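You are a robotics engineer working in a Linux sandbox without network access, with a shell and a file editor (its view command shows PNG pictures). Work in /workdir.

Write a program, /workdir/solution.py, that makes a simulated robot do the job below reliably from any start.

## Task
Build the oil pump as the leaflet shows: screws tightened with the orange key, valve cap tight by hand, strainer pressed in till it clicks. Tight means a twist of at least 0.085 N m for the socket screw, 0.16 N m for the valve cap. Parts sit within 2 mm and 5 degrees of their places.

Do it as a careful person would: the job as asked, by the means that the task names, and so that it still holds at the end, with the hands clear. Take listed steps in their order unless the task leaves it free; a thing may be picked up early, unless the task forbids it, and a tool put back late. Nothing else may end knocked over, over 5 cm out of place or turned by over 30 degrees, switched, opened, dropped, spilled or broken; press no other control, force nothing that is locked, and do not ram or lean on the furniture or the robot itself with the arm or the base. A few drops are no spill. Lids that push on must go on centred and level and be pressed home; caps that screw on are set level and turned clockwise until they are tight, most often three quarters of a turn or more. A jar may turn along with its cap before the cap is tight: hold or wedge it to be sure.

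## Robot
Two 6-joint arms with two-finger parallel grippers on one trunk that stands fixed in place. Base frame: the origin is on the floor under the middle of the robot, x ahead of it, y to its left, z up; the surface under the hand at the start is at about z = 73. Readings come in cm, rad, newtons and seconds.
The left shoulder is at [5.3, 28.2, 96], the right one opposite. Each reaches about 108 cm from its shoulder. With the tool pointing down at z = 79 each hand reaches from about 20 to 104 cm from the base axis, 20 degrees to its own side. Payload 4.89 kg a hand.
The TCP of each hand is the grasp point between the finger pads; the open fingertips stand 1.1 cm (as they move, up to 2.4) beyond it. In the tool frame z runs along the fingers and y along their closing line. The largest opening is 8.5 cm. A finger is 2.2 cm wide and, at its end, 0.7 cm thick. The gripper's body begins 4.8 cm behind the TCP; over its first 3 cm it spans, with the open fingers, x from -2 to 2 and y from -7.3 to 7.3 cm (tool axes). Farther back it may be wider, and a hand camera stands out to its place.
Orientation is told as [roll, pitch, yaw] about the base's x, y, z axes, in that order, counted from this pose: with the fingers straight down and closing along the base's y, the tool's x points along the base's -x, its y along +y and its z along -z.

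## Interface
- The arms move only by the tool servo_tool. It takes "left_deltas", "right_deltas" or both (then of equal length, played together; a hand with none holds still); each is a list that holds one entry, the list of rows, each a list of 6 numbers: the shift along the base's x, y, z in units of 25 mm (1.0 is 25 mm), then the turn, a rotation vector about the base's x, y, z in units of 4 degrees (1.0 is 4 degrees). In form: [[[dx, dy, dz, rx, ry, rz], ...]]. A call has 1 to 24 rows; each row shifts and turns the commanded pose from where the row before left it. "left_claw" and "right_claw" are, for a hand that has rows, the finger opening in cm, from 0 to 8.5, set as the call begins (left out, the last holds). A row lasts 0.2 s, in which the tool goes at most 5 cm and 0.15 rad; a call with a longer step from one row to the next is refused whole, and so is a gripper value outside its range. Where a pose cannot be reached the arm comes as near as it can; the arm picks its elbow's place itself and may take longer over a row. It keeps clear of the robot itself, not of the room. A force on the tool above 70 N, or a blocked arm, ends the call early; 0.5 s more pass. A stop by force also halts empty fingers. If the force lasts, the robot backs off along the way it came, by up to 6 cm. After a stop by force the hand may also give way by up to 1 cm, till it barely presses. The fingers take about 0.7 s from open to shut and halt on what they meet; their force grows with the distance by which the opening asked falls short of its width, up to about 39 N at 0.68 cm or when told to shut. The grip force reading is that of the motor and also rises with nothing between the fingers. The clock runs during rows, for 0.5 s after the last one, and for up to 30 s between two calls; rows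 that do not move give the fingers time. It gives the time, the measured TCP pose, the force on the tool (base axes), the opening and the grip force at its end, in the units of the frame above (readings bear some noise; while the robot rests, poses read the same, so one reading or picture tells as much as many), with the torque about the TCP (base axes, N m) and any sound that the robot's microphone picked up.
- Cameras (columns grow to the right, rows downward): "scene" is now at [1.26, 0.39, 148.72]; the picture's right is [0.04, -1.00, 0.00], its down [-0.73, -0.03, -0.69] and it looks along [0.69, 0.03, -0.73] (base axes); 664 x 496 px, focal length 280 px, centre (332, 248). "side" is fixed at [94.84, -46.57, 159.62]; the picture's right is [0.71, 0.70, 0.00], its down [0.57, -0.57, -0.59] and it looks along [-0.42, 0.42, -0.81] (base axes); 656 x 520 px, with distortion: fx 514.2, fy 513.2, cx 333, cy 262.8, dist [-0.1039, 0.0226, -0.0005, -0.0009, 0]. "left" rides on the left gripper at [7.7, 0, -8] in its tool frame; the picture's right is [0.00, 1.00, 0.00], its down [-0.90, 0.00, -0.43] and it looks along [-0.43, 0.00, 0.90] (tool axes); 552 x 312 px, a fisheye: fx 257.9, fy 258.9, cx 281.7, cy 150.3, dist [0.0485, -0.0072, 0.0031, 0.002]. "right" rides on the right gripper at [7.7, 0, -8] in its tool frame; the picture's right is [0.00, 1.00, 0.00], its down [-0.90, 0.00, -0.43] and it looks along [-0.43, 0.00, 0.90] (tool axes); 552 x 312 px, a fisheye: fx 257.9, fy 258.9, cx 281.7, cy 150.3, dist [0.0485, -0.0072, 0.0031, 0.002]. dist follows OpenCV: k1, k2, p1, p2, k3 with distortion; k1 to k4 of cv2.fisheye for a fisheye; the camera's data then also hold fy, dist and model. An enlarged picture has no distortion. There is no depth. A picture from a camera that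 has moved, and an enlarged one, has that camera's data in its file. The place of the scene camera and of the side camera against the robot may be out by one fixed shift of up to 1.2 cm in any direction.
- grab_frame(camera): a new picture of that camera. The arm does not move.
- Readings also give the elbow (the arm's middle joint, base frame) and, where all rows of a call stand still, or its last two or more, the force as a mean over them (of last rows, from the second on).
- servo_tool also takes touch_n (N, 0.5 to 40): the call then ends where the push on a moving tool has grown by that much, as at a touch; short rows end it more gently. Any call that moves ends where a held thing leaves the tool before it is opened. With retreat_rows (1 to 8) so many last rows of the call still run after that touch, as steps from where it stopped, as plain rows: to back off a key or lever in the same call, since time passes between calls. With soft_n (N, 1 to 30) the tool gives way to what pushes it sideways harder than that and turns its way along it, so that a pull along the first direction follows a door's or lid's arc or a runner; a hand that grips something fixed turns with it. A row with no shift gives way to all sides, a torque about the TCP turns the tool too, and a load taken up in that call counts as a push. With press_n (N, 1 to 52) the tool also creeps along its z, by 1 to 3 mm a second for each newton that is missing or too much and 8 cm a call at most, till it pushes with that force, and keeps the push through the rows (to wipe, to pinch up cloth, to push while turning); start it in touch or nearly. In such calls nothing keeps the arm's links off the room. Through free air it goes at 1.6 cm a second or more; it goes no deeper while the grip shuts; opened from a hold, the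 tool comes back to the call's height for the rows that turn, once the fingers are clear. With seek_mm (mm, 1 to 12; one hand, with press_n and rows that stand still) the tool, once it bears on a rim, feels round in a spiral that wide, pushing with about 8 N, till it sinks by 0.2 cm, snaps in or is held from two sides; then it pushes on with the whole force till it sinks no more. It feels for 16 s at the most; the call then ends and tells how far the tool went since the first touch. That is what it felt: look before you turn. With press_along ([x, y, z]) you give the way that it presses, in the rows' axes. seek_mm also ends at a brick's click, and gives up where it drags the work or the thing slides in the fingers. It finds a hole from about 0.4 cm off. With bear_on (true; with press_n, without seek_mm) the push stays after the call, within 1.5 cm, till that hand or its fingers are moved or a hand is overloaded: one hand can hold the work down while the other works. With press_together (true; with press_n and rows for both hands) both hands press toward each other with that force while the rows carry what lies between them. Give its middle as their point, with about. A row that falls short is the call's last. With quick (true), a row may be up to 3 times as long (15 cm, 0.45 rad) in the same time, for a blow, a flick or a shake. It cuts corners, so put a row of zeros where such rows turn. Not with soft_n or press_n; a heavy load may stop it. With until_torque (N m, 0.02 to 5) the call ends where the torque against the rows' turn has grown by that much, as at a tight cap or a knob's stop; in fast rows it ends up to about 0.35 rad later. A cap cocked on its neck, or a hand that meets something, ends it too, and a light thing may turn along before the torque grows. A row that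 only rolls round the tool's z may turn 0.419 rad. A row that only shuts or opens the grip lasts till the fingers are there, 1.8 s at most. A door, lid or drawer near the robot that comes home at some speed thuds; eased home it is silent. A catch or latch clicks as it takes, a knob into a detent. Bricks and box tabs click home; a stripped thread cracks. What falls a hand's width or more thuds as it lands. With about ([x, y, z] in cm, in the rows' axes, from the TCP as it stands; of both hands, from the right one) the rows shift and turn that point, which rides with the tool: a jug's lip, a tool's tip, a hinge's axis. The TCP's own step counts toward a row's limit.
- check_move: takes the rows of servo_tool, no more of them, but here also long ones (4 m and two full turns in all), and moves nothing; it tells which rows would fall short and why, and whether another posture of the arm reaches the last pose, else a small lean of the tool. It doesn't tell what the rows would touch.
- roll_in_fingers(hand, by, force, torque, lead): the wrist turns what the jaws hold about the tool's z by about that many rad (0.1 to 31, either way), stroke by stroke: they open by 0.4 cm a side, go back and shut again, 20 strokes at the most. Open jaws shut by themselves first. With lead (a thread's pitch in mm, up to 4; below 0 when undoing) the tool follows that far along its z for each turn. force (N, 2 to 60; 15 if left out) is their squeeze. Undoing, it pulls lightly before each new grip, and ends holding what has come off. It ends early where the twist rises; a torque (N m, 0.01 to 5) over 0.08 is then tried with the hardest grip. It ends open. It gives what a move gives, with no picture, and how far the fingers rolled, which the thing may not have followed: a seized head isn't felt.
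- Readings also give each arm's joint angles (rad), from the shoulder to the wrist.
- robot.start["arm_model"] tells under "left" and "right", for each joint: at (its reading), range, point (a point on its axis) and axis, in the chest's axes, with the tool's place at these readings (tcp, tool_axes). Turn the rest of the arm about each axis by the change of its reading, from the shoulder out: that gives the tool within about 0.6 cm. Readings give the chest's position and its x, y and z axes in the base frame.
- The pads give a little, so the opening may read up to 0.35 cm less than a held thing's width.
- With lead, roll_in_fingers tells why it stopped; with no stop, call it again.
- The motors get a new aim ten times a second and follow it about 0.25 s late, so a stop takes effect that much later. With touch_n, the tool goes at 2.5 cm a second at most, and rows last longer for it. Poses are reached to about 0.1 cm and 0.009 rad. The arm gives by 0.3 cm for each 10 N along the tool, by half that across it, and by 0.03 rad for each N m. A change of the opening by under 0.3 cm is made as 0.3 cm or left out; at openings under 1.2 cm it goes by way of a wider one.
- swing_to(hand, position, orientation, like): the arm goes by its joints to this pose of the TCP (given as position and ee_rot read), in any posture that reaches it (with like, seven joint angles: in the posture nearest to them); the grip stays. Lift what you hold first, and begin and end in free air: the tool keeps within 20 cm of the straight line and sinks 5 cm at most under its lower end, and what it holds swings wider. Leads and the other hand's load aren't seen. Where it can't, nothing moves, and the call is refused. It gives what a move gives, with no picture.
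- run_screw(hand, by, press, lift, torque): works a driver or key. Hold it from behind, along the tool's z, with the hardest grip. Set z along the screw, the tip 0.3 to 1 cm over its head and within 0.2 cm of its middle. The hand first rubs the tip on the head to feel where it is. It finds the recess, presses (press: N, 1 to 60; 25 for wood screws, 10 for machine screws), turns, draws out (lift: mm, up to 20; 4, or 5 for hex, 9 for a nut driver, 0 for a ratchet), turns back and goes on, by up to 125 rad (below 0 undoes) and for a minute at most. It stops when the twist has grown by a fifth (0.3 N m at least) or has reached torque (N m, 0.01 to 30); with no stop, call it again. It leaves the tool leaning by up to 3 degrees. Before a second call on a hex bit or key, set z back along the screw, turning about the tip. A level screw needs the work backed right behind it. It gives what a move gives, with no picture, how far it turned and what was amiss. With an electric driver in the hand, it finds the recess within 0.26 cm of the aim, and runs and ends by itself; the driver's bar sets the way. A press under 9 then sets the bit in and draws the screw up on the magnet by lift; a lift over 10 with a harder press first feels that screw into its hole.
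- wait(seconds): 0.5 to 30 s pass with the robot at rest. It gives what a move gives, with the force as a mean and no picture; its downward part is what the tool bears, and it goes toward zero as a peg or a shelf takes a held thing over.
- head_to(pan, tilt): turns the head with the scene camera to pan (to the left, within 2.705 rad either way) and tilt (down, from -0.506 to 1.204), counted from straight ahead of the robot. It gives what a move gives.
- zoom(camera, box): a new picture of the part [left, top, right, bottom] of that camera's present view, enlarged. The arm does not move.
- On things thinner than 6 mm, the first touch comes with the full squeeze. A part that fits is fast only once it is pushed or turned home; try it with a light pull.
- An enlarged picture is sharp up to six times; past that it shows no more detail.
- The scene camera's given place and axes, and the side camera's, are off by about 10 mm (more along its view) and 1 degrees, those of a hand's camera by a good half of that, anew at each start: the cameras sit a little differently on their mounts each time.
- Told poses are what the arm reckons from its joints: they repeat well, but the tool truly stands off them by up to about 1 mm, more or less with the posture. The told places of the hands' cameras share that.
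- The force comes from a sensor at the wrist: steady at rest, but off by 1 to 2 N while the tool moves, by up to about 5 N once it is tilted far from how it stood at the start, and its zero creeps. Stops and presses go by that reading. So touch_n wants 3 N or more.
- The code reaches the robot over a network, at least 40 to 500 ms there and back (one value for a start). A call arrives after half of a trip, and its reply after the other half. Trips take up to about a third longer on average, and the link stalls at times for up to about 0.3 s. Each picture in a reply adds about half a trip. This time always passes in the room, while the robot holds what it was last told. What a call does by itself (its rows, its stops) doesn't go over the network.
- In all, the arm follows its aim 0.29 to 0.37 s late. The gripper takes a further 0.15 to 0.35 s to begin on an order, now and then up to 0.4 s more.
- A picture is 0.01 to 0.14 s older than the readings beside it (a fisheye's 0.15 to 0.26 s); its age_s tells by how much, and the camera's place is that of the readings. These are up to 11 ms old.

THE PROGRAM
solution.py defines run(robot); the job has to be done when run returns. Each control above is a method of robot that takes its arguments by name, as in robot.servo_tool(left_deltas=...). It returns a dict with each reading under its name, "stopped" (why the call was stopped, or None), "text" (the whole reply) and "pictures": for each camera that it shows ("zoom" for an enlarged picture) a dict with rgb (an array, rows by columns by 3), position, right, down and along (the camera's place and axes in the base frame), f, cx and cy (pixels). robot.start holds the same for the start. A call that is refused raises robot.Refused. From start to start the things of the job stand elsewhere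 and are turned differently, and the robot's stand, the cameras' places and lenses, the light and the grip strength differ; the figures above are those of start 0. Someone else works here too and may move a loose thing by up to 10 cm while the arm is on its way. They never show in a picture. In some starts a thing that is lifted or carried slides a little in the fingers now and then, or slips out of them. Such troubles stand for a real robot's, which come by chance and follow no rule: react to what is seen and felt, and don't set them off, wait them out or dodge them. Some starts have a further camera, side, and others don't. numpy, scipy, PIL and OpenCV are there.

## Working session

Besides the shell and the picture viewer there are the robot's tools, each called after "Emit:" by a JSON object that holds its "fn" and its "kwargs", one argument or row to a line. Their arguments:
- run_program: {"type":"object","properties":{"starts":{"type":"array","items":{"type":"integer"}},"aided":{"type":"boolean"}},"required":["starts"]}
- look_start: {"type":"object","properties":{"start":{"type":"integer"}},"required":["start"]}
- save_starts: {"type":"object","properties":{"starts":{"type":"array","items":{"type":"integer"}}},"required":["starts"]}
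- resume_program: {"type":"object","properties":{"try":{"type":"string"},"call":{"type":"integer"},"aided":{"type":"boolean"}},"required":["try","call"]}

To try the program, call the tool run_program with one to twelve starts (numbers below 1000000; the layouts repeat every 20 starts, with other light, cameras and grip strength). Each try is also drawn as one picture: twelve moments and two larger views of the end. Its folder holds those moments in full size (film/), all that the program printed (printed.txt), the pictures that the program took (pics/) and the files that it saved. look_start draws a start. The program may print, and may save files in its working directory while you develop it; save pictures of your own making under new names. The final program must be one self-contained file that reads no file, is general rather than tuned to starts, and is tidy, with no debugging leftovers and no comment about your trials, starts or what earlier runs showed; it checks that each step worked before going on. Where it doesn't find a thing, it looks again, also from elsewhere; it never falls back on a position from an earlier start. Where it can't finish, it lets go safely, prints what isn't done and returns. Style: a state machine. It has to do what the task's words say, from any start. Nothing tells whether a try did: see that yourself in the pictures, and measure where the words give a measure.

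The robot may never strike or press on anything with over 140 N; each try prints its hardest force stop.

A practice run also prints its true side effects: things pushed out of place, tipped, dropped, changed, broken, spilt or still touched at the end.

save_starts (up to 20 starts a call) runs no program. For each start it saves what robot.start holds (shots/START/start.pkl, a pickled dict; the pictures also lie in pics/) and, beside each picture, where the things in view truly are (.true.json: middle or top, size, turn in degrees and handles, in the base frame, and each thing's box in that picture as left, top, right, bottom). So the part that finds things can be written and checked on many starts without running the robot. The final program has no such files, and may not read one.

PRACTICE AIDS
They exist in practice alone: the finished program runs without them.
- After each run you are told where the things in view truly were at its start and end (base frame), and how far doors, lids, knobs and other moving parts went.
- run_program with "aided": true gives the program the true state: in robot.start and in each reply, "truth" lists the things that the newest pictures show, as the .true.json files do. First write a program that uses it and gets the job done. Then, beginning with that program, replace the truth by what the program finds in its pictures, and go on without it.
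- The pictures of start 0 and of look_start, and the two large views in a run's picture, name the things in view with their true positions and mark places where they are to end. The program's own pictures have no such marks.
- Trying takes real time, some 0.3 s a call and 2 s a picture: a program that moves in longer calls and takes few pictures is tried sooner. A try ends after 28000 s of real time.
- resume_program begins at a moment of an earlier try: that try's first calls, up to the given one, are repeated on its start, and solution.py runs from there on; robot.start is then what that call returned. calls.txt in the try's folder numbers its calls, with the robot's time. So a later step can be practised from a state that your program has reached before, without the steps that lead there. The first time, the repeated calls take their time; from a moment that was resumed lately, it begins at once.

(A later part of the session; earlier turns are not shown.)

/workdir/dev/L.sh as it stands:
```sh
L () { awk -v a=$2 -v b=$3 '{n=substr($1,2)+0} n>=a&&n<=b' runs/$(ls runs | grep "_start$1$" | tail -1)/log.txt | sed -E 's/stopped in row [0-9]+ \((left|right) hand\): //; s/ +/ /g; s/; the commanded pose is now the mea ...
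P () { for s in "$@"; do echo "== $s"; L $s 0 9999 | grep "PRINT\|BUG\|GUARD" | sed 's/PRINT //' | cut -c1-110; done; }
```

Emit:
{"fn": "run_program", "kwargs": {
  "starts": [20,41,42,46,27,29,32,33,36,77]
}}

```text
start 20: the program ran to its end; ended at 2443 s after 1082 calls; force stops 0; side effects: none; picture: runs/016_start20/film.png
truly, at the start (base frame, cm): oil pump middle [67.0, -1.5, 76.0], turned -90.0 degrees; long-shafted pump gear middle [62.7, 21.2, 77.1], turned 131.0 degrees; short-shafted pump gear middle [68.4, 40.9, 74.6], turned -164.0 degrees; locating pin middle [57.8, -22.1, 74.2], turned 164.0 degrees; locating pin middle [84.5, -20.8, 74.2], turned -145.0 degrees; pump cover middle [76.4, -18.1, 75.3], turned -143.0 degrees; relief plunger middle [82.0, 23.7, 76.1], turned 108.0 degrees; relief spring middle [80.1, 14.4, 75.5], turned 42.0 degrees; socket screw middle [57.4, -28.3, 73.4], turned -118.0 degrees; socket screw middle [67.5, -34.1, 74.3], turned 39.0 degrees; socket screw middle [60.1, -38.5, 74.3], turned 126.0 degrees; valve cap middle [79.2, 18.8, 75.2], turned -146.0 degrees; oil strainer middle [77.1, 35.0, 75.9], turned 12.0 degrees; t-handled hex key middle [75.0, -34.0, 79.0], turned -90.0 degrees; pump gear parts board middle [71.0, 23.7, 74.0], turned -94.0 degrees; pump cover parts board middle [71.0, -27.0, 75.4], turned -90.0 degrees
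truly, at the end (base frame, cm): oil pump middle [67.0, -1.5, 76.0], turned -90.0 degrees; long-shafted pump gear middle [67.0, 0.0, 78.2], turned 101.0 degrees; short-shafted pump gear middle [67.0, -3.0, 77.1], turned 25.0 degrees; locating pin middle [68.9, 2.1, 77.8], turned -126.0 degrees; locating pin middle [68.9, -5.1, 77.8], turned -123.0 degrees; pump cover middle [67.0, -1.5, 78.2], turned -90.0 degrees; relief plunger middle [67.0, 4.9, 78.0], turned 86.0 degrees; relief spring middle [66.9, 4.9, 78.8], turned 28.0 degrees; socket screw middle [69.2, -1.5, 78.0], turned -43.0 degrees; socket screw middle [65.1, 2.3, 78.0], turned -84.0 degrees; socket screw middle [65.1, -5.3, 78.0], turned -20.0 degrees; valve cap middle [67.0, 4.9, 79.5], turned -152.0 degrees; oil strainer middle [67.0, -8.1, 79.4], turned -28.0 degrees; t-handled hex key middle [75.4, -34.2, 79.0], turned -90.0 degrees; pump gear parts board middle [71.0, 23.7, 74.0], turned -94.0 degrees; pump cover parts board middle [71.3, -27.2, 75.4], turned -90.0 degrees
The pump is built.

start 41: the program ran to its end; ended at 1964 s after 798 calls; force stops 0; side effects: none; picture: runs/016_start41/film.png
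truly, at the start (base frame, cm): oil pump middle [69.6, -1.9, 76.0], turned -2.0 degrees; long-shafted pump gear middle [57.9, 14.4, 76.2], turned 67.0 degrees; short-shafted pump gear middle [85.9, 17.3, 74.8], turned 74.0 degrees; locating pin middle [71.7, -13.6, 75.1], turned -56.0 degrees; locating pin middle [77.7, -26.8, 75.1], turned -28.0 degrees; pump cover middle [81.2, -13.5, 74.8], turned -176.0 degrees; relief plunger middle [77.8, 14.2, 75.2], turned -13.0 degrees; relief spring middle [79.6, 34.0, 75.5], turned -101.0 degrees; socket screw middle [67.3, -21.7, 74.3], turned -173.0 degrees; socket screw middle [56.0, -27.4, 73.4], turned 116.0 degrees; socket screw middle [61.5, -32.6, 74.3], turned -23.0 degrees; valve cap middle [86.0, 28.4, 74.5], turned 87.0 degrees; oil strainer middle [76.6, 42.6, 75.0], turned 4.0 degrees; t-handled hex key middle [75.0, -29.0, 79.0], turned -90.0 degrees; yellow test lead middle [70.3, -43.0, 73.3]; pump cover parts board middle [71.0, -22.0, 75.4], turned -90.0 degrees
truly, at the end (base frame, cm): oil pump middle [69.6, -1.9, 76.0], turned -3.0 degrees; long-shafted pump gear middle [68.1, -1.9, 78.2], turned 54.0 degrees; short-shafted pump gear middle [71.1, -2.0, 77.1], turned -150.0 degrees; locating pin middle [66.1, 0.1, 77.8], turned -58.0 degrees; locating pin middle [73.3, -0.2, 77.8], turned 99.0 degrees; pump cover middle [69.6, -2.0, 78.2], turned -3.0 degrees; relief plunger middle [63.2, -1.6, 78.0], turned -31.0 degrees; relief spring middle [63.2, -1.6, 78.8], turned -138.0 degrees; socket screw middle [65.8, -3.7, 78.0], turned 45.0 degrees; socket screw middle [73.3, -4.0, 78.0], turned 31.0 degrees; socket screw middle [69.7, 0.3, 78.0], turned 20.0 degrees; valve cap middle [63.2, -1.6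, 79.5], turned -50.0 degrees; oil strainer middle [76.2, -2.2, 79.4], turned -22.0 degrees; t-handled hex key middle [74.8, -28.9, 79.0], turned -91.0 degrees; pump gear parts board middle [71.0, 29.0, 74.0], turned -90.0 degrees; yellow test lead middle [70.3, -43.0, 73.3]
The pump is built.

start 42: the program ran to its end; ended at 1791 s after 671 calls; force stops 0; side effects: none; picture: runs/016_start42/film.png
truly, at the start (base frame, cm): oil pump middle [62.8, 4.4, 76.0], turned 23.0 degrees; long-shafted pump gear middle [63.2, 43.4, 76.2], turned 108.0 degrees; short-shafted pump gear middle [59.1, 31.1, 76.0], turned -78.0 degrees; locating pin middle [82.1, -9.6, 75.1], turned 84.0 degrees; locating pin middle [59.8, -19.4, 75.1], turned 145.0 degrees; pump cover middle [72.8, -11.1, 74.8], turned 35.0 degrees; relief plunger middle [76.0, 29.5, 76.1], turned 28.0 degrees; relief spring middle [79.6, 29.9, 75.5], turned 165.0 degrees; socket screw middle [69.1, -22.7, 74.3], turned -102.0 degrees; socket screw middle [62.9, -29.7, 74.3], turned 31.0 degrees; socket screw middle [58.8, -34.3, 73.8], turned 127.0 degrees; valve cap middle [78.7, 35.0, 75.2], turned 154.0 degrees; oil strainer middle [70.7, 40.5, 75.9], turned 16.0 degrees; t-handled hex key middle [75.2, -29.2, 79.0], turned -89.0 degrees; pump cover parts board middle [71.0, -22.3, 75.4], turned -89.0 degrees; pump gear parts board middle [70.5, 30.0, 74.0], turned -87.0 degrees
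truly, at the end (base frame, cm): oil pump middle [62.8, 4.4, 76.0], turned 23.0 degrees; long-shafted pump gear middle [61.3, 3.8, 78.2], turned 64.0 degrees; short-shafted pump gear middle [64.1, 5.0, 77.1], turned -74.0 degrees; locating pin middle [58.7, 4.8, 77.8], turned 101.0 degrees; locating pin middle [65.3, 7.6, 77.8], turned 164.0 degrees; pump cover middle [62.7, 4.4, 78.2], turned 23.0 degrees; relief plunger middle [56.9, 1.9, 78.0], turned 8.0 degrees; relief spring middle [56.9, 1.8, 78.8], turned 136.0 degrees; socket screw middle [67.0, 4.1, 78.0], turned -28.0 degrees; socket screw middle [60.0, 1.2, 78.0], turned 37.0 degrees; socket screw middle [61.9, 6.4, 78.0], turned -70.0 degrees; valve cap middle [56.9, 1.9, 79.5], turned 138.0 degrees; oil strainer middle [68.8, 7.0, 79.4], turned -8.0 degrees; t-handled hex key middle [75.0, -29.1, 79.0], turned -88.0 degrees; pump gear parts board middle [70.5, 30.0, 74.0], turned -87.0 degrees; yellow test lead middle [70.3, -43.0, 73.3]
The pump is built.

start 46: the program ran to its end; ended at 1878 s after 831 calls; force stops 0; side effects: none; picture: runs/016_start46/film.png
truly, at the start (base frame, cm): oil pump middle [57.9, 5.1, 76.0], turned 95.0 degrees; long-shafted pump gear middle [64.4, 40.1, 77.1], turned -169.0 degrees; short-shafted pump gear middle [64.5, 23.6, 76.0], turned 59.0 degrees; locating pin middle [52.6, -24.5, 74.2], turned 114.0 degrees; locating pin middle [79.1, -15.7, 74.2], turned 94.0 degrees; pump cover middle [68.5, -12.6, 75.2], turned -15.0 degrees; relief plunger middle [74.3, 14.8, 75.2], turned -4.0 degrees; relief spring middle [65.3, 30.1, 75.5], turned -69.0 degrees; socket screw middle [60.8, -19.5, 74.3], turned -46.0 degrees; socket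 screw middle [54.1, -28.9, 74.2], turned 145.0 degrees; socket screw middle [62.8, -31.2, 74.3], turned -85.0 degrees; valve cap middle [79.3, 20.0, 74.3], turned -10.0 degrees; oil strainer middle [79.1, 34.0, 74.6], turned 17.0 degrees; t-handled hex key middle [70.0, -29.0, 79.0], turned -90.0 degrees; pump cover parts board middle [66.0, -22.0, 75.4], turned -90.0 degrees; pump gear parts board middle [65.1, 29.8, 74.0], turned -91.0 degrees
truly, at the end (base frame, cm): oil pump middle [57.9, 5.1, 76.0], turned 95.0 degrees; long-shafted pump gear middle [58.0, 3.6, 78.2], turned 153.0 degrees; short-shafted pump gear middle [57.8, 6.6, 77.1], turned -19.0 degrees; locating pin middle [55.7, 8.5, 77.8], turned -164.0 degrees; locating pin middle [56.3, 1.4, 77.8], turned -178.0 degrees; pump cover middle [57.9, 5.1, 78.2], turned 95.0 degrees; relief plunger middle [58.4, -1.3, 78.0], turned -28.0 degrees; relief spring middle [58.5, -1.3, 78.8], turned -94.0 degrees; socket screw middle [60.1, 1.5, 78.0], turned -93.0 degrees; socket screw middle [59.5, 9.1, 78.0], turned 113.0 degrees; socket screw middle [55.7, 4.9, 78.0], turned -58.0 degrees; valve cap middle [58.4, -1.3, 79.5], turned -67.0 degrees; oil strainer middle [57.3, 11.7, 79.4], turned -150.0 degrees; t-handled hex key middle [70.0, -29.0, 79.0], turned -91.0 degrees; pump gear parts board middle [65.1, 29.8, 74.0], turned -91.0 degrees; yellow test lead middle [65.3, -43.0, 73.3]
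The pump is built.

start 27: the program ran to its end; ended at 1881 s after 845 calls; force stops 0; side effects: none; picture: runs/016_start27/film.png
truly, at the start (base frame, cm): oil pump middle [59.7, -7.3, 76.0], turned 59.0 degrees; long-shafted pump gear middle [50.0, 19.9, 77.1], turned -63.0 degrees; short-shafted pump gear middle [57.4, 33.7, 75.1], turned 174.0 degrees; locating pin middle [59.2, -22.7, 75.1], turned -150.0 degrees; locating pin middle [61.6, -28.9, 75.1], turned -179.0 degrees; pump cover middle [70.6, -28.9, 74.9], turned -164.0 degrees; relief plunger middle [68.7, 30.4, 76.1], turned -27.0 degrees; relief spring middle [62.7, 29.3, 75.5], turned -56.0 degrees; socket screw middle [59.2, -30.5, 74.3], turned 140.0 degrees; socket screw middle [59.2, -38.7, 74.3], turned 161.0 degrees; socket screw middle [62.2, -39.8, 74.3], turned 59.0 degrees; valve cap middle [72.3, 10.0, 75.2], turned -19.0 degrees; oil strainer middle [75.5, 21.6, 74.6], turned 123.0 degrees; t-handled hex key middle [65.7, -39.4, 79.0], turned -86.0 degrees; pump gear parts board middle [61.5, 18.1, 74.0], turned -91.0 degrees; pump cover parts board middle [61.2, -32.7, 75.4], turned -86.0 degrees
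truly, at the end (base frame, cm): oil pump middle [59.7, -7.3, 76.0], turned 59.0 degrees; long-shafted pump gear middle [58.9, -8.6, 78.2], turned -88.0 degrees; short-shafted pump gear middle [60.5, -6.0, 77.1], turned 49.0 degrees; locating pin middle [59.9, -3.2, 77.8], turned -95.0 degrees; locating pin middle [56.2, -9.4, 77.8], turned -115.0 degrees; pump cover middle [59.7, -7.3, 78.2], turned 59.0 degrees; relief plunger middle [56.4, -12.8, 78.0], turned -65.0 degrees; relief spring middle [56.4, -12.8, 78.8], turned -100.0 degrees; socket screw middle [63.3, -5.0, 78.0], turned -55.0 degrees; socket screw middle [59.4, -11.5, 78.0], turned -120.0 degrees; socket screw middle [57.8, -6.2, 78.0], turned -80.0 degrees; valve cap middle [56.4, -12.8, 79.5], turned -11.0 degrees; oil strainer middle [63.1, -1.6, 79.4], turned -9.0 degrees; t-handled hex key middle [65.6, -39.5, 79.0], turned -87.0 degrees; pump cover parts board middle [61.2, -32.6, 75.4], turned -86.0 degrees; pump gear parts board middle [61.5, 18.1, 74.0], turned -91.0 degrees
The pump is built.

start 29: the program ran to its end; ended at 2511 s after 956 calls; force stops 0; side effects: none; picture: runs/016_start29/film.png
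truly, at the start (base frame, cm): oil pump middle [54.3, 1.1, 76.0], turned -166.0 degrees; long-shafted pump gear middle [71.7, 35.0, 77.1], turned 69.0 degrees; short-shafted pump gear middle [71.3, 21.2, 76.0], turned 45.0 degrees; locating pin middle [61.9, -34.3, 75.1], turned -103.0 degrees; locating pin middle [60.7, -26.6, 75.1], turned 6.0 degrees; pump cover middle [66.4, -19.9, 75.2], turned 8.0 degrees; relief plunger middle [54.6, 37.4, 76.1], turned -101.0 degrees; relief spring middle [67.7, 16.5, 75.5], turned -74.0 degrees; socket screw middle [48.5, -19.0, 73.9], turned -174.0 degrees; socket screw middle [47.2, -25.3, 73.4], turned -128.0 degrees; socket screw middle [53.2, -36.7, 73.4], turned -80.0 degrees; valve cap middle [70.0, 27.2, 75.2], turned 81.0 degrees; oil strainer middle [62.7, 39.2, 75.9], turned 79.0 degrees; t-handled hex key middle [65.0, -29.0, 79.0], turned -90.0 degrees; pump gear parts board middle [61.1, 27.8, 74.0], turned -98.0 degrees; yellow test lead middle [60.3, -43.0, 73.3]
truly, at the end (base frame, cm): oil pump middle [54.3, 1.1, 76.0], turned -166.0 degrees; long-shafted pump gear middle [55.8, 1.5, 78.2], turned 28.0 degrees; short-shafted pump gear middle [52.9, 0.8, 77.1], turned 54.0 degrees; locating pin middle [51.3, -1.6, 77.8], turned -88.0 degrees; locating pin middle [58.3, 0.1, 77.8], turned 30.0 degrees; pump cover middle [54.4, 1.1, 78.2], turned -166.0 degrees; relief plunger middle [60.5, 2.6, 78.0], turned -139.0 degrees; relief spring middle [60.5, 2.6, 78.8], turned -89.0 degrees; socket screw middle [57.5, 3.9, 78.0], turned 14.0 degrees; socket screw middle [54.8, -1.0, 78.0], turned -58.0 degrees; socket screw middle [50.2, 2.1, 78.0], turned -99.0 degrees; valve cap middle [60.5, 2.6, 79.5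], turned 57.0 degrees; oil strainer middle [47.9, -0.4, 79.4], turned 33.0 degrees; t-handled hex key middle [64.9, -29.1, 79.0], turned -90.0 degrees; pump gear parts board middle [61.1, 27.8, 74.0], turned -98.0 degrees; yellow test lead middle [60.3, -43.0, 73.3]
The pump is built.

start 32: the program ran to its end; ended at 1912 s after 815 calls; force stops 1, the hardest at 70 N; side effects: none; picture: runs/016_start32/film.png
truly, at the start (base frame, cm): oil pump middle [63.9, 10.5, 76.0], turned -90.0 degrees; long-shafted pump gear middle [60.2, 24.9, 77.1], turned 123.0 degrees; short-shafted pump gear middle [78.4, 34.4, 76.0], turned 151.0 degrees; locating pin middle [69.3, -2.0, 74.2], turned -82.0 degrees; locating pin middle [69.8, -15.7, 75.1], turned 17.0 degrees; pump cover middle [79.1, -7.5, 75.0], turned 123.0 degrees; relief plunger middle [67.5, 37.6, 76.1], turned -77.0 degrees; relief spring middle [76.8, 19.6, 73.5], turned -176.0 degrees; socket screw middle [57.6, -15.5, 73.4], turned 139.0 degrees; socket screw middle [66.4, -25.5, 74.3], turned -84.0 degrees; socket screw middle [69.9, -26.8, 74.3], turned 151.0 degrees; valve cap middle [84.3, 38.7, 74.8], turned -86.0 degrees; oil strainer middle [69.2, 45.0, 75.9], turned -171.0 degrees; t-handled hex key middle [75.0, -24.0, 79.0], turned -90.0 degrees; pump gear parts board middle [71.0, 34.0, 74.0], turned -90.0 degrees; pump cover parts board middle [71.0, -17.0, 75.4], turned -90.0 degrees
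truly, at the end (base frame, cm): oil pump middle [63.9, 10.5, 76.0], turned -90.0 degrees; long-shafted pump gear middle [63.9, 12.0, 78.2], turned 89.0 degrees; short-shafted pump gear middle [63.9, 9.0, 77.1], turned 2.0 degrees; locating pin middle [65.8, 6.9, 77.8], turned -13.0 degrees; locating pin middle [65.8, 14.1, 77.8], turned 98.0 degrees; pump cover middle [63.9, 10.5, 78.2], turned -90.0 degrees; relief plunger middle [63.9, 16.9, 78.0], turned -98.0 degrees; relief spring middle [63.8, 16.9, 78.8], turned -42.0 degrees; socket screw middle [62.0, 6.7, 78.0], turned -9.0 degrees; socket screw middle [66.1, 10.5, 78.0], turned 17.0 degrees; socket screw middle [62.0, 14.3, 78.0], turned -50.0 degrees; valve cap middle [63.9, 16.9, 79.5], turned -28.0 degrees; oil strainer middle [63.9, 3.9, 79.4], turned 146.0 degrees; t-handled hex key middle [75.2, -23.7, 79.0], turned -90.0 degrees; yellow test lead middle [70.3, -38.0, 73.3]; pump gear parts board middle [71.0, 34.0, 74.0], turned -90.0 degrees
The pump is built.

start 33: the program ran to its end; ended at 2153 s after 810 calls; force stops 0; side effects: none; picture: runs/016_start33/film.png
truly, at the start (base frame, cm): oil pump middle [51.9, -5.7, 76.0], turned 25.0 degrees; long-shafted pump gear middle [64.9, 38.8, 74.5], turned -133.0 degrees; short-shafted pump gear middle [77.9, 17.9, 74.6], turned 141.0 degrees; locating pin middle [69.5, -46.3, 74.2], turned -31.0 degrees; locating pin middle [51.5, -43.2, 75.1], turned -103.0 degrees; pump cover middle [52.1, -21.7, 75.1], turned 49.0 degrees; relief plunger middle [58.0, 10.8, 76.1], turned 150.0 degrees; relief spring middle [61.6, 7.7, 75.5], turned 50.0 degrees; socket screw middle [51.2, -33.7, 74.3], turned -25.0 degrees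; socket screw middle [50.5, -37.4, 74.3], turned -65.0 degrees; socket screw middle [57.2, -41.3, 74.3], turned 83.0 degrees; valve cap middle [66.8, 9.4, 75.2], turned 47.0 degrees; oil strainer middle [65.7, 19.6, 75.9], turned 143.0 degrees; t-handled hex key middle [65.0, -39.0, 79.0], turned -90.0 degrees; yellow test lead middle [60.3, -53.0, 73.3]; pump cover parts board middle [61.0, -32.0, 75.4], turned -90.0 degrees
truly, at the end (base frame, cm): oil pump middle [51.9, -5.7, 76.0], turned 25.0 degrees; long-shafted pump gear middle [50.5, -6.3, 78.2], turned -144.0 degrees; short-shafted pump gear middle [53.3, -5.1, 77.1], turned -150.0 degrees; locating pin middle [54.4, -2.5, 77.8], turned -5.0 degrees; locating pin middle [47.8, -5.5, 77.8], turned -51.0 degrees; pump cover middle [51.9, -5.7, 78.2], turned 25.0 degrees; relief plunger middle [46.1, -8.3, 78.0], turned 125.0 degrees; relief spring middle [46.1, -8.3, 78.8], turned 32.0 degrees; socket screw middle [51.0, -3.7, 78.0], turned -71.0 degrees; socket screw middle [49.3, -9.0, 78.0], turned -116.0 degrees; socket screw middle [56.2, -5.8, 78.0], turned -86.0 degrees; valve cap middle [46.1, -8.4, 79.5], turned 30.0 degrees; oil strainer middle [57.9, -2.9, 79.4], turned 119.0 degrees; t-handled hex key middle [64.9, -39.2, 79.0], turned -90.0 degrees; pump cover parts board middle [61.0, -32.1, 75.4], turned -90.0 degrees; pump gear parts board middle [61.6, 19.8, 74.0], turned -94.0 degrees
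The pump is built.

start 36: the program ran to its end; ended at 1671 s after 700 calls; force stops 0; side effects: none; picture: runs/016_start36/film.png
truly, at the start (base frame, cm): oil pump middle [61.5, 13.5, 76.0], turned 177.0 degrees; long-shafted pump gear middle [41.8, 52.7, 74.4], turned 116.0 degrees; short-shafted pump gear middle [47.8, 26.0, 75.1], turned 30.0 degrees; locating pin middle [49.1, 2.7, 74.2], turned -34.0 degrees; locating pin middle [57.0, -14.0, 75.1], turned 78.0 degrees; pump cover middle [61.7, -5.6, 75.1], turned -90.0 degrees; relief plunger middle [65.0, 31.4, 76.1], turned 62.0 degrees; relief spring middle [62.1, 24.6, 74.6], turned -65.0 degrees; socket screw middle [48.2, -16.4, 73.4], turned 41.0 degrees; socket screw middle [56.8, -19.0, 74.3], turned 96.0 degrees; socket screw middle [59.1, -22.4, 74.3], turned 48.0 degrees; valve cap middle [65.8, 43.2, 75.2], turned 104.0 degrees; oil strainer middle [73.1, 51.0, 75.9], turned -153.0 degrees; t-handled hex key middle [65.0, -19.0, 79.0], turned -90.0 degrees; pump gear parts board middle [60.6, 40.2, 74.0], turned -94.0 degrees; pump cover parts board middle [61.0, -12.0, 75.4], turned -90.0 degrees
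truly, at the end (base frame, cm): oil pump middle [61.5, 13.5, 76.0], turned 177.0 degrees; long-shafted pump gear middle [63.0, 13.4, 78.2], turned 35.0 degrees; short-shafted pump gear middle [60.0, 13.6, 77.1], turned 14.0 degrees; locating pin middle [57.8, 11.8, 77.8], turned -7.0 degrees; locating pin middle [65.0, 11.4, 77.8], turned 63.0 degrees; pump cover middle [61.5, 13.5, 78.2], turned 176.0 degrees; relief plunger middle [67.9, 13.2, 78.0], turned 49.0 degrees; relief spring middle [67.8, 13.2, 78.8], turned -69.0 degrees; socket screw middle [57.8, 15.6, 78.0], turned 74.0 degrees; socket screw middle [61.4, 11.3, 78.0], turned -57.0 degrees; socket screw middle [65.4, 15.2, 78.0], turned 57.0 degrees; valve cap middle [67.9, 13.1, 79.5], turned 81.0 degrees; oil strainer middle [54.9, 13.9, 79.4], turned 171.0 degrees; t-handled hex key middle [65.0, -18.9, 79.0], turned -91.0 degrees; yellow test lead middle [60.3, -33.0, 73.3]; blue test lead middle [60.3, -39.0, 73.3]
The pump is built.

start 77: the program ran to its end; ended at 2096 s after 717 calls; force stops 0; side effects: none; picture: runs/016_start77/film.png
truly, at the start (base frame, cm): oil pump middle [57.0, 8.5, 76.0], turned -90.0 degrees; long-shafted pump gear middle [54.3, 18.8, 75.0], turned -171.0 degrees; short-shafted pump gear middle [76.4, 30.3, 74.7], turned 87.0 degrees; locating pin middle [70.6, -3.3, 73.4], turned 7.0 degrees; locating pin middle [51.9, -15.7, 75.1], turned 149.0 degrees; pump cover middle [71.4, -19.8, 74.5], turned -109.0 degrees; relief plunger middle [66.4, 24.9, 76.1], turned -88.0 degrees; relief spring middle [64.5, 19.9, 74.6], turned 37.0 degrees; socket screw middle [60.5, -18.3, 74.3], turned -157.0 degrees; socket screw middle [49.8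, -20.2, 74.3], turned -93.0 degrees; socket screw middle [49.8, -26.3, 74.3], turned 180.0 degrees; valve cap middle [65.9, 31.9, 75.2], turned 62.0 degrees; oil strainer middle [76.0, 41.8, 74.4], turned 61.0 degrees; t-handled hex key middle [65.0, -24.0, 79.0], turned -90.0 degrees; pump cover parts board middle [61.0, -17.0, 75.4], turned -90.0 degrees; pump gear parts board middle [61.5, 35.4, 74.0], turned -93.0 degrees
truly, at the end (base frame, cm): oil pump middle [57.0, 8.5, 76.0], turned -90.0 degrees; long-shafted pump gear middle [56.9, 10.0, 78.2], turned 156.0 degrees; short-shafted pump gear middle [57.0, 7.0, 77.1], turned 9.0 degrees; locating pin middle [58.9, 4.9, 77.8], turned 170.0 degrees; locating pin middle [58.9, 12.1, 77.8], turned -131.0 degrees; pump cover middle [56.9, 8.5, 78.2], turned -90.0 degrees; relief plunger middle [56.9, 14.9, 78.0], turned -93.0 degrees; relief spring middle [57.0, 14.9, 78.8], turned 37.0 degrees; socket screw middle [55.1, 4.7, 78.0], turned -18.0 degrees; socket screw middle [59.2, 8.5, 78.0], turned -11.0 degrees; socket screw middle [55.1, 12.3, 78.0], turned -52.0 degrees; valve cap middle [57.0, 14.9, 79.5], turned 93.0 degrees; oil strainer middle [57.0, 1.9, 79.4], turned -122.0 degrees; t-handled hex key middle [65.0, -24.1, 79.0], turned -90.0 degrees; yellow test lead middle [60.3, -38.0, 73.3]; blue test lead middle [60.3, -44.0, 73.3]
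The pump is built.
```

```bash
cd /workdir; . dev/L.sh; P 20 41 42 46 27 29 32 33 36 77
```

```text
== 20
[177 335] short gear: the part is not at its place
[204 373] short gear: the part is not at its place
[231 411] short gear: the part is not at its place
[245 433] short gear: the load has slipped from the right hand
[254 446] short gear: the part is not at its place
[293 502] short gear: the part is not at its place
[320 540] short gear: the part is not at its place
[347 579] short gear: the part is not at its place
[415 694] pin 1: the right arm was stopped: the held thing left the tool
[444 732] pin 1: the fingers shut to 0.76 cm instead of 2.29 cm
[768 1570] screw 2 tight: the screw did not turn on: the bit has found no recess
[893 2050] key back in its post: the part is not at its place
[1082 2443] The pump is built.
== 41
[220 389] cover: the right arm was stopped: the held thing left the tool
[298 527] screw 1: the left arm was stopped: the held thing left the tool
[577 1482] screw 3 tight: the screw did not turn on: the bit has found no recess
[798 1964] The pump is built.
== 42
[216 363] screw 1: the fingers shut to 0.63 cm instead of 1.97 cm
[450 869] screw 1 tight: the screw did not turn on: too slow
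[671 1790] The pump is built.
== 46
[831 1878] The pump is built.
== 27
[130 207] short gear: the part is not at its place
[158 246] short gear: the part is not at its place
[186 282] short gear: the part is no longer where it was
[214 320] short gear: the part is not at its place
[241 357] short gear: the part is not at its place
[268 394] short gear: the part is not at its place
[845 1881] The pump is built.
== 29
[139 268] short gear: the part does not go in
[491 938] screw 1 tight: the screw did not turn on: the bit has found no recess
[508 1022] screw 1 tight: the screw did not turn on: too slow
[544 1202] screw 1 tight: the screw did not turn on: the bit has found no recess
[662 1700] screw 3 tight: the screw did not turn on: the bit has found no recess
[768 2028] screw 3 tight: the screw did not turn on: the bit has found no recess
[956 2510] The pump is built.
== 32
[149 255] short gear: the part is not at its place
[199 330] short gear: the part is not at its place
[815 1912] The pump is built.
== 33
[173 322] short gear: the part is not at its place
[425 768] screw 3: the load has slipped from the left hand
[549 1360] screw 3 tight: the screw did not turn on: the bit has found no recess
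[626 1613] screw 3 tight: the screw did not turn on: the bit has found no recess
[661 1799] screw 3 tight: the screw did not turn on: the twist has grown
[810 2152] The pump is built.
== 36
[700 1671] The pump is built.
== 77
[495 1311] screw 2 tight: the screw did not turn on: the bit has found no recess
[531 1518] screw 3 tight: the screw did not turn on: the bit has found no recess
[717 2096] The pump is built.
```

View /workdir/runs/016_start32/film.png

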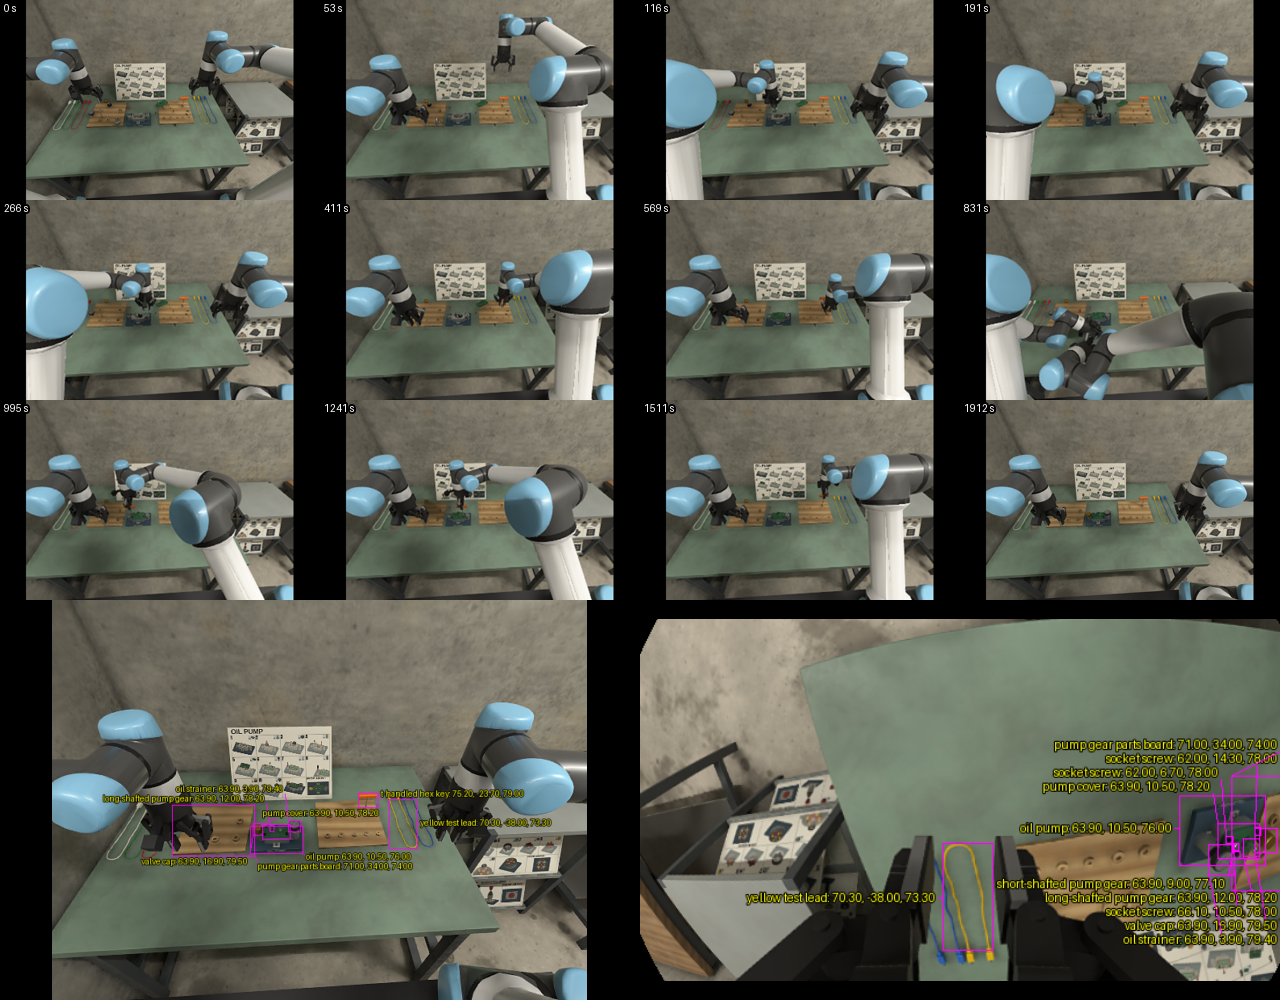

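```bash
cd /workdir; . dev/L.sh; W=140 L 20 140 262 | grep -v "##.*\(RECOVER\|FIND\)"; grep -n "70 N\|above 70\|force on the tool" runs/016_start32/replies.txt | grep -v "as much as" | head
```

```text
[142 260] < servo r {'touch_n': 4} [66.9, -2.93, 81.84] [0.5, 1.0, 1.0] touch
[143 262] < servo r {'touch_n': 4} [66.9, -2.93, 81.83] [0.6, 0.8, 0.6] touch
[143 262] sinks False [-0.03 -0.15 1.66]
[146 267] < servo r {'touch_n': 4} [67.13, -2.95, 81.85] [0.6, 0.2, -0.1] touch
[147 268] < servo r {'touch_n': 4} [67.12, -2.95, 81.85] [0.5, 0.4, 0.3] touch
[147 268] sinks False [-0.01 0.11 1.68]
[148 286] < servo r {'press_n': 8, 'seek_mm': 3} [67.0, -2.78, 81.6] [1.4, -0.4, 7.7] 
[149 287] < servo r {'touch_n': 4} [66.99, -2.78, 81.61] [0.4, 0.5, 0.6] touch
[150 288] < servo r {'touch_n': 4} [67.01, -2.78, 81.62] [-0.8, 0.9, 0.5] touch
[150 288] sinks False [-0.29 -0.03 1.45]
[153 294] < servo r {'touch_n': 4} [66.86, -2.78, 81.72] [0.9, 0.4, 0.4] touch
[154 296] < servo r {'touch_n': 4} [66.87, -2.78, 81.72] [-0.1, 0.6, -0.1] touch
[154 296] sinks False [-0.23 -0.21 1.55]
[157 301] < servo r {'touch_n': 4} [66.94, -3.08, 81.55] [0.8, 0.1, -1.1] touch
[158 303] < servo r {'touch_n': 4} [66.95, -3.09, 81.51] [0.8, -0.7, -0.3] touch
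[158 303] sinks False [ 0.12 -0.07 1.34]
[161 308] < servo r {'touch_n': 4} [67.05, -3.01, 81.63] [-0.2, 0.2, 0.5] touch
[162 309] < servo r {'touch_n': 4} [67.03, -3.05, 81.63] [0.2, 0.7, 0.3] touch
[162 309] sinks False [0.09 0.04 1.46]
[163 317] < servo r {'press_n': 8, 'seek_mm': 3} [66.86, -3.21, 81.04] [0.8, 0.9, 1.9] it sank and bears again, or is held from two sides
[164 319] < servo r {'touch_n': 4} [66.86, -3.21, 81.04] [0.3, 0.2, 0.3] touch
[165 320] < servo r {'touch_n': 4} [66.86, -3.21, 81.04] [0.8, 0.9, 0.1] touch
[165 320] sinks False [ 0.17 -0.13 0.87]
[166 322] < servo r {'press_n': 6} [66.86, -3.21, 81.04] [-1.4, -0.7, 6.8] 
[168 326] ## short gear CHECK cpu 58
[169 326] look_at_base True [ 0.02 -0.05]
[170 326] inspect 1 0.68 [0.02 0.01 0.44]
[177 335] inspect 3 0.54 [ 0.09 -0.03 0.83]
[177 335] PRINT short gear: the part is not at its place
[184 343] examine short gear 14 1.06 [67.02 -3.02 77.85] ax[-0.05 -0.11 0.99] 0
[184 343] ## short gear PICK cpu 61
[184 343] choose_grip right TOP w 1.20 open 2.40 lean 7 worth 0.00
[190 355] close_on right 1.20 T [-0.06 0. 5.34] [ 0. -0. -1.]
[190 355] ## short gear FIT r cpu 62
[191 357] < servo r {'touch_n': 4} [66.8, -3.41, 81.06] [1.5, 0.6, 0.7] touch
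[192 358] < servo r {'touch_n': 4} [66.8, -3.4, 81.06] [1.2, 0.3, 0.9] touch
[192 358] sinks False [-0.07 0.07 0.84]
[193 360] < servo r {'press_n': 6} [66.8, -3.41, 81.06] [-0.4, -0.3, 6.2] 
[195 364] ## short gear CHECK cpu 62
[196 364] look_at_base True [ 0.04 -0.01]
[197 364] inspect 1 0.62 [0.02 0.02 0.52]
[204 373] inspect 3 0.43 [0.02 0. 0.43]
[204 373] PRINT short gear: the part is not at its place
[211 381] examine short gear 15 0.98 [67.04 -3.02 77.86] ax[-0.05 -0.12 0.99] 0
[211 381] ## short gear PICK cpu 64
[211 381] choose_grip right TOP w 1.20 open 2.40 lean 7 worth 0.00
[217 393] close_on right 1.20 T [-0.03 -0. 5.27] [ 0. 0. -1.]
[217 393] ## short gear FIT r cpu 65
[218 395] < servo r {'touch_n': 4} [66.89, -3.41, 81.0] [1.4, 1.4, 0.4] touch
[219 396] < servo r {'touch_n': 4} [66.89, -3.41, 81.0] [1.2, 1.2, 0.6] touch
[219 396] sinks False [-0.12 0.06 0.86]
[220 398] < servo r {'press_n': 6} [66.9, -3.42, 81.0] [-0.4, 0.1, 6.5] 
[222 402] ## short gear CHECK cpu 65
[223 402] look_at_base True [-0.01 0.02]
[224 402] inspect 1 0.67 [0.02 0.02 0.47]
[231 411] inspect 3 0.45 [ 0.02 -0. 0.5 ]
[231 411] PRINT short gear: the part is not at its place
[238 419] examine short gear 16 0.92 [67.13 -3.06 77.78] ax[-0.04 -0.13 0.99] 0
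[238 419] ## short gear PICK cpu 68
[238 419] choose_grip right TOP w 1.20 open 2.40 lean 8 worth 0.00
[244 432] close_on right 1.20 T [0.02 0. 5.34] [ 0. -0. -1.]
[245 433] < servo r {'touch_n': 12} [66.97, -3.62, 83.31] [1.2, 1.4, -0.9] the held thing left the tool
[245 433] PRINT short gear: the load has slipped from the right hand
[247 436] ## short gear CHECK cpu 68
[254 446] inspect 3 0.44 [-0.01 -0.01 0.89]
[254 446] PRINT short gear: the part is not at its place
1951:stops so far: 1, the hardest at 70 N
1952:stopped in row 3 (left hand): the force on the tool passed its limit at 70 N (the readings are from after the stop); the commanded pose is now the measured one
1975:stops so far: 1, the hardest at 70 N
1999:stops so far: 1, the hardest at 70 N
2025:stops so far: 1, the hardest at 70 N
2050:stops so far: 1, the hardest at 70 N
2073:stops so far: 1, the hardest at 70 N
2102:stops so far: 1, the hardest at 70 N
2125:stops so far: 1, the hardest at 70 N
2150:stops so far: 1, the hardest at 70 N
```

```bash
cd /workdir; . dev/L.sh; f(){ echo "=== $1"; W=125 L $1 0 9999 | awk '/## short gear/{p=1} /## pin 1/{p=0} p' | grep "sinks\|press_n\|PRINT\|examine\|choose_grip\|close_on\|look_at_load" | sed 's/< servo//; s/short gear//; s/{.press_n.://'; }; f 27; f 32; echo; sed -n 1925,1952p runs/016_start32/replies.txt | cut -c1-170 | grep -v "right_\|chest\|head\|elbow"
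```

```text
=== 27
[93 147] examine  9 0.92 [57.37 33.6 75.1 ] ax[ 0. -0. 1.] 119
[93 147] choose_grip left TOP w 1.20 open 2.40 lean 0 worth 0.00
[99 159] close_on left 1.20 T [ 0.03 -0. 5.28] [ 0. 0. -1.]
[103 165] look_at_load 0.02 [ 0.01 -0.02 -0.01] 0deg
[106 168] look_at_load 0.08 [-0.05 -0.06 -0.01] 0deg
[109 176] sinks False [-0.01 -0.1 1.44]
[113 183] sinks False [ 0.04 -0.06 1.42]
[118 192] sinks False [ 0.02 -0.08 0.96]
[119 194]  l  6} [60.45, -6.03, 81.2] [-1.3, 1.0, 6.3] 
[130 207] PRINT : the part is not at its place
[138 219] examine  14 0.96 [60.52 -5.91 77.9 ] ax[0.03 0.12 0.99] 0
[138 219] choose_grip right TOP w 1.20 open 2.40 lean 7 worth 0.00
[144 230] close_on right 1.20 T [-0.05 -0. 5.33] [ 0. 0. -1.]
[146 233] sinks False [-0.1 -0. 0.84]
[147 234]  r  6} [60.58, -5.51, 81.11] [-0.8, 2.0, 6.4] 
[158 246] PRINT : the part is not at its place
[165 254] examine  15 None [60.54 -5.91 77.94] ax[0. 0.01 1. ] None
[183 277] examine  17 0.59 [60.5 -5.79 78.88] ax[-0.01 0.13 0.99] 0
[183 277] choose_grip right TOP w 1.20 open 2.40 lean 7 worth 0.00
[186 282] PRINT : the part is no longer where it was
[194 292] examine  17 0.95 [60.53 -5.88 77.92] ax[0.02 0.12 0.99] 0
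[194 292] choose_grip right TOP w 1.20 open 2.40 lean 7 worth 0.00
[200 304] close_on right 1.15 T [ 0.07 -0. 5.37] [ 0. 0. -1.]
[202 306] sinks False [-0.12 -0.1 0.85]
[203 307]  r  6} [60.65, -5.44, 81.15] [-0.5, 1.8, 6.7] 
[214 320] PRINT : the part is not at its place
[221 328] examine  18 0.92 [60.54 -5.9 77.91] ax[0.02 0.14 0.99] 0
[221 328] choose_grip right TOP w 1.20 open 2.40 lean 8 worth 0.00
[227 340] close_on right 1.20 T [ 0.01 -0. 5.26] [ 0. 0. -1.]
[229 343] sinks False [-0.16 -0.08 0.84]
[230 344]  r  6} [60.58, -5.45, 81.03] [1.4, 2.0, 6.0] 
[241 357] PRINT : the part is not at its place
[248 365] examine  19 0.91 [60.46 -5.88 78.01] ax[0.01 0.14 0.99] 0
[248 365] choose_grip right TOP w 1.20 open 2.40 lean 8 worth 0.00
[254 377] close_on right 1.20 T [ 0.06 -0. 5.25] [ 0. 0. -1.]
[256 380] sinks False [-0.22 -0.03 0.94]
[257 381]  r  6} [60.59, -5.42, 81.12] [-0.7, -0.7, 6.7] 
[268 394] PRINT : the part is not at its place
[275 402] examine  20 0.96 [60.52 -5.89 77.91] ax[0.02 0.14 0.99] 0
[275 402] choose_grip right TOP w 1.20 open 2.40 lean 8 worth 0.00
[281 414] close_on right 1.20 T [-0.07 -0. 5.37] [ 0. 0. -1.]
[286 424] look_at_load 0.10 [ 0.09 -0.03 0.03] 0deg
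[289 427] look_at_load 0.05 [-0.05 0. 0. ] 0deg
[292 434] sinks False [ 0.08 -0.02 1.48]
[296 440] sinks False [ 0.09 -0.04 1.49]
[300 448] sinks False [0.1 0.05 1.48]
[304 454] sinks False [-0.02 0.04 1.34]
[305 457]  r  8, 'seek_mm': 3} [60.48, -5.98, 80.26] [0.7, 0.8, 1.3] it sank and bears again, or is held fr
[306 458] sinks True [-0.01 0.01 -0.12]
[307 460]  r  6} [60.48, -5.98, 80.26] [-0.6, 0.3, 5.5] 
=== 32
[91 144] examine  10 0.82 [78.54 34.31 76. ] ax[-0. 0. 1.] 0
[91 144] choose_grip left TOP w 1.20 open 2.40 lean 0 worth 0.00
[97 154] close_on left 1.19 T [ 0.02 -0. 5.32] [ 0. 0. -1.]
[101 161] look_at_load 0.06 [-0.05 0.03 -0.02] 0deg
[104 164] look_at_load 0.02 [ 0.01 0.01 -0.01] 0deg
[107 171] sinks False [-0. -0. 1.59]
[111 177] sinks False [-0.08 0.01 1.61]
[115 185] sinks False [0.15 0.03 1.46]
[119 191] sinks False [-0.04 0.1 1.59]
[120 204]  l  8, 'seek_mm': 3} [63.89, 9.08, 81.63] [0.1, 0.9, 0.7] it sank and bears again, or is held fro
[122 207] sinks False [-0.06 0.02 1.34]
[126 214] sinks False [-0.1 0.02 1.37]
[130 220] sinks False [-0.02 -0.06 1.49]
[134 226] sinks False [0. 0.1 1.45]
[135 238]  l  8, 'seek_mm': 3} [63.8, 8.82, 81.12] [-0.7, -0.4, 2.3] the force on the tool passed its limit
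[137 240] sinks False [0.15 0.04 0.87]
[138 242]  l  6} [63.81, 8.8, 81.11] [-1.0, 0.3, 4.6] 
[149 255] PRINT : the part is not at its place
[156 262] examine  14 0.86 [63.91 8.84 78.1 ] ax[-0. -0.17 0.99] 0
[156 262] choose_grip left TOP w 1.20 open 2.40 lean 10 worth 0.00
[162 274] close_on left 1.19 T [ 0.04 -0. 5.31] [ 0. 0. -1.]
[166 278] look_at_load 0.05 [-0.03 0.04 0. ] 0deg
[169 281] look_at_load 0.03 [-0.01 0.03 0.02] 0deg
[172 288] sinks False [-0.04 0.03 1.45]
[176 294] sinks False [-0.09 -0.03 1.6 ]
[180 301] sinks False [-0.06 -0.11 1.62]
[184 307] sinks False [0.14 0.02 1.41]
[185 313]  l  8, 'seek_mm': 3} [64.03, 8.4, 81.2] [-0.7, 1.4, 0.9] it sank and bears again, or is held from
[187 316] sinks False [0.42 0.09 0.89]
[188 317]  l  6} [64.03, 8.4, 81.19] [-1.2, 1.4, 4.8] 
[199 330] PRINT : the part is not at its place
[206 338] examine  15 0.83 [63.96 8.85 78.12] ax[ 0.05 -0.3 0.95] 0
[206 338] choose_grip left TOP w 1.20 open 2.40 lean 18 worth 0.00
[212 349] close_on left 1.16 T [ 0. -0. 5.31] [ 0. 0. -1.]
[216 354] look_at_load 0.06 [-0.06 0.01 0.01] 0deg
[219 357] look_at_load 0.02 [-0.01 0.02 0. ] 0deg
[222 364] sinks False [0.02 0.01 1.41]
[226 370] sinks False [-0.16 0.06 1.72]
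[230 376] sinks False [ 0.13 -0.03 1.5 ]
[234 384] sinks False [0.14 0.12 1.48]
[235 390]  l  8, 'seek_mm': 3} [63.82, 9.03, 80.41] [0.4, 0.3, 1.1] it sank and bears again, or is held fro
[237 393] sinks True [0.03 0.01 0.06]
[238 394]  l  6} [63.84, 8.97, 80.37] [-1.4, 0.1, 5.3] 

stopped in row 4 (left hand): the force on the tool changed by as much as was asked; the commanded pose now lies on the row's line, as far along as the tool got
--- 135 short gear FIT servo_tool {'press_n': 8, 'seek_mm': 3, 'left_deltas': 3} 
 clock: 237.6
left_position: [63.8, 8.82, 81.12]
left_ee_rot: [0.03, -0.007, -1.487]
left_wrist_force: [-0.7, -0.4, 2.3]
left_mean force: [-0.14, -0.67, 6.48]
left_moment: [-0.02, -0.05, -0.01]
left_width: 1.19
left_finger_force: 27.0
left_joint angles: [0.319, 0.623, 0.0, 1.655, 2.309, 1.574, -1.166]
left joints allow a turn about the tool's z of: [1.745, -4.189]
the left tool went since the first touch: [-0.18, -0.12, -0.57]
stops so far: 1, the hardest at 70 N
stopped in row 3 (left hand): the force on the tool passed its limit at 70 N (the readings are from after the stop); the commanded pose is now the measured one
```

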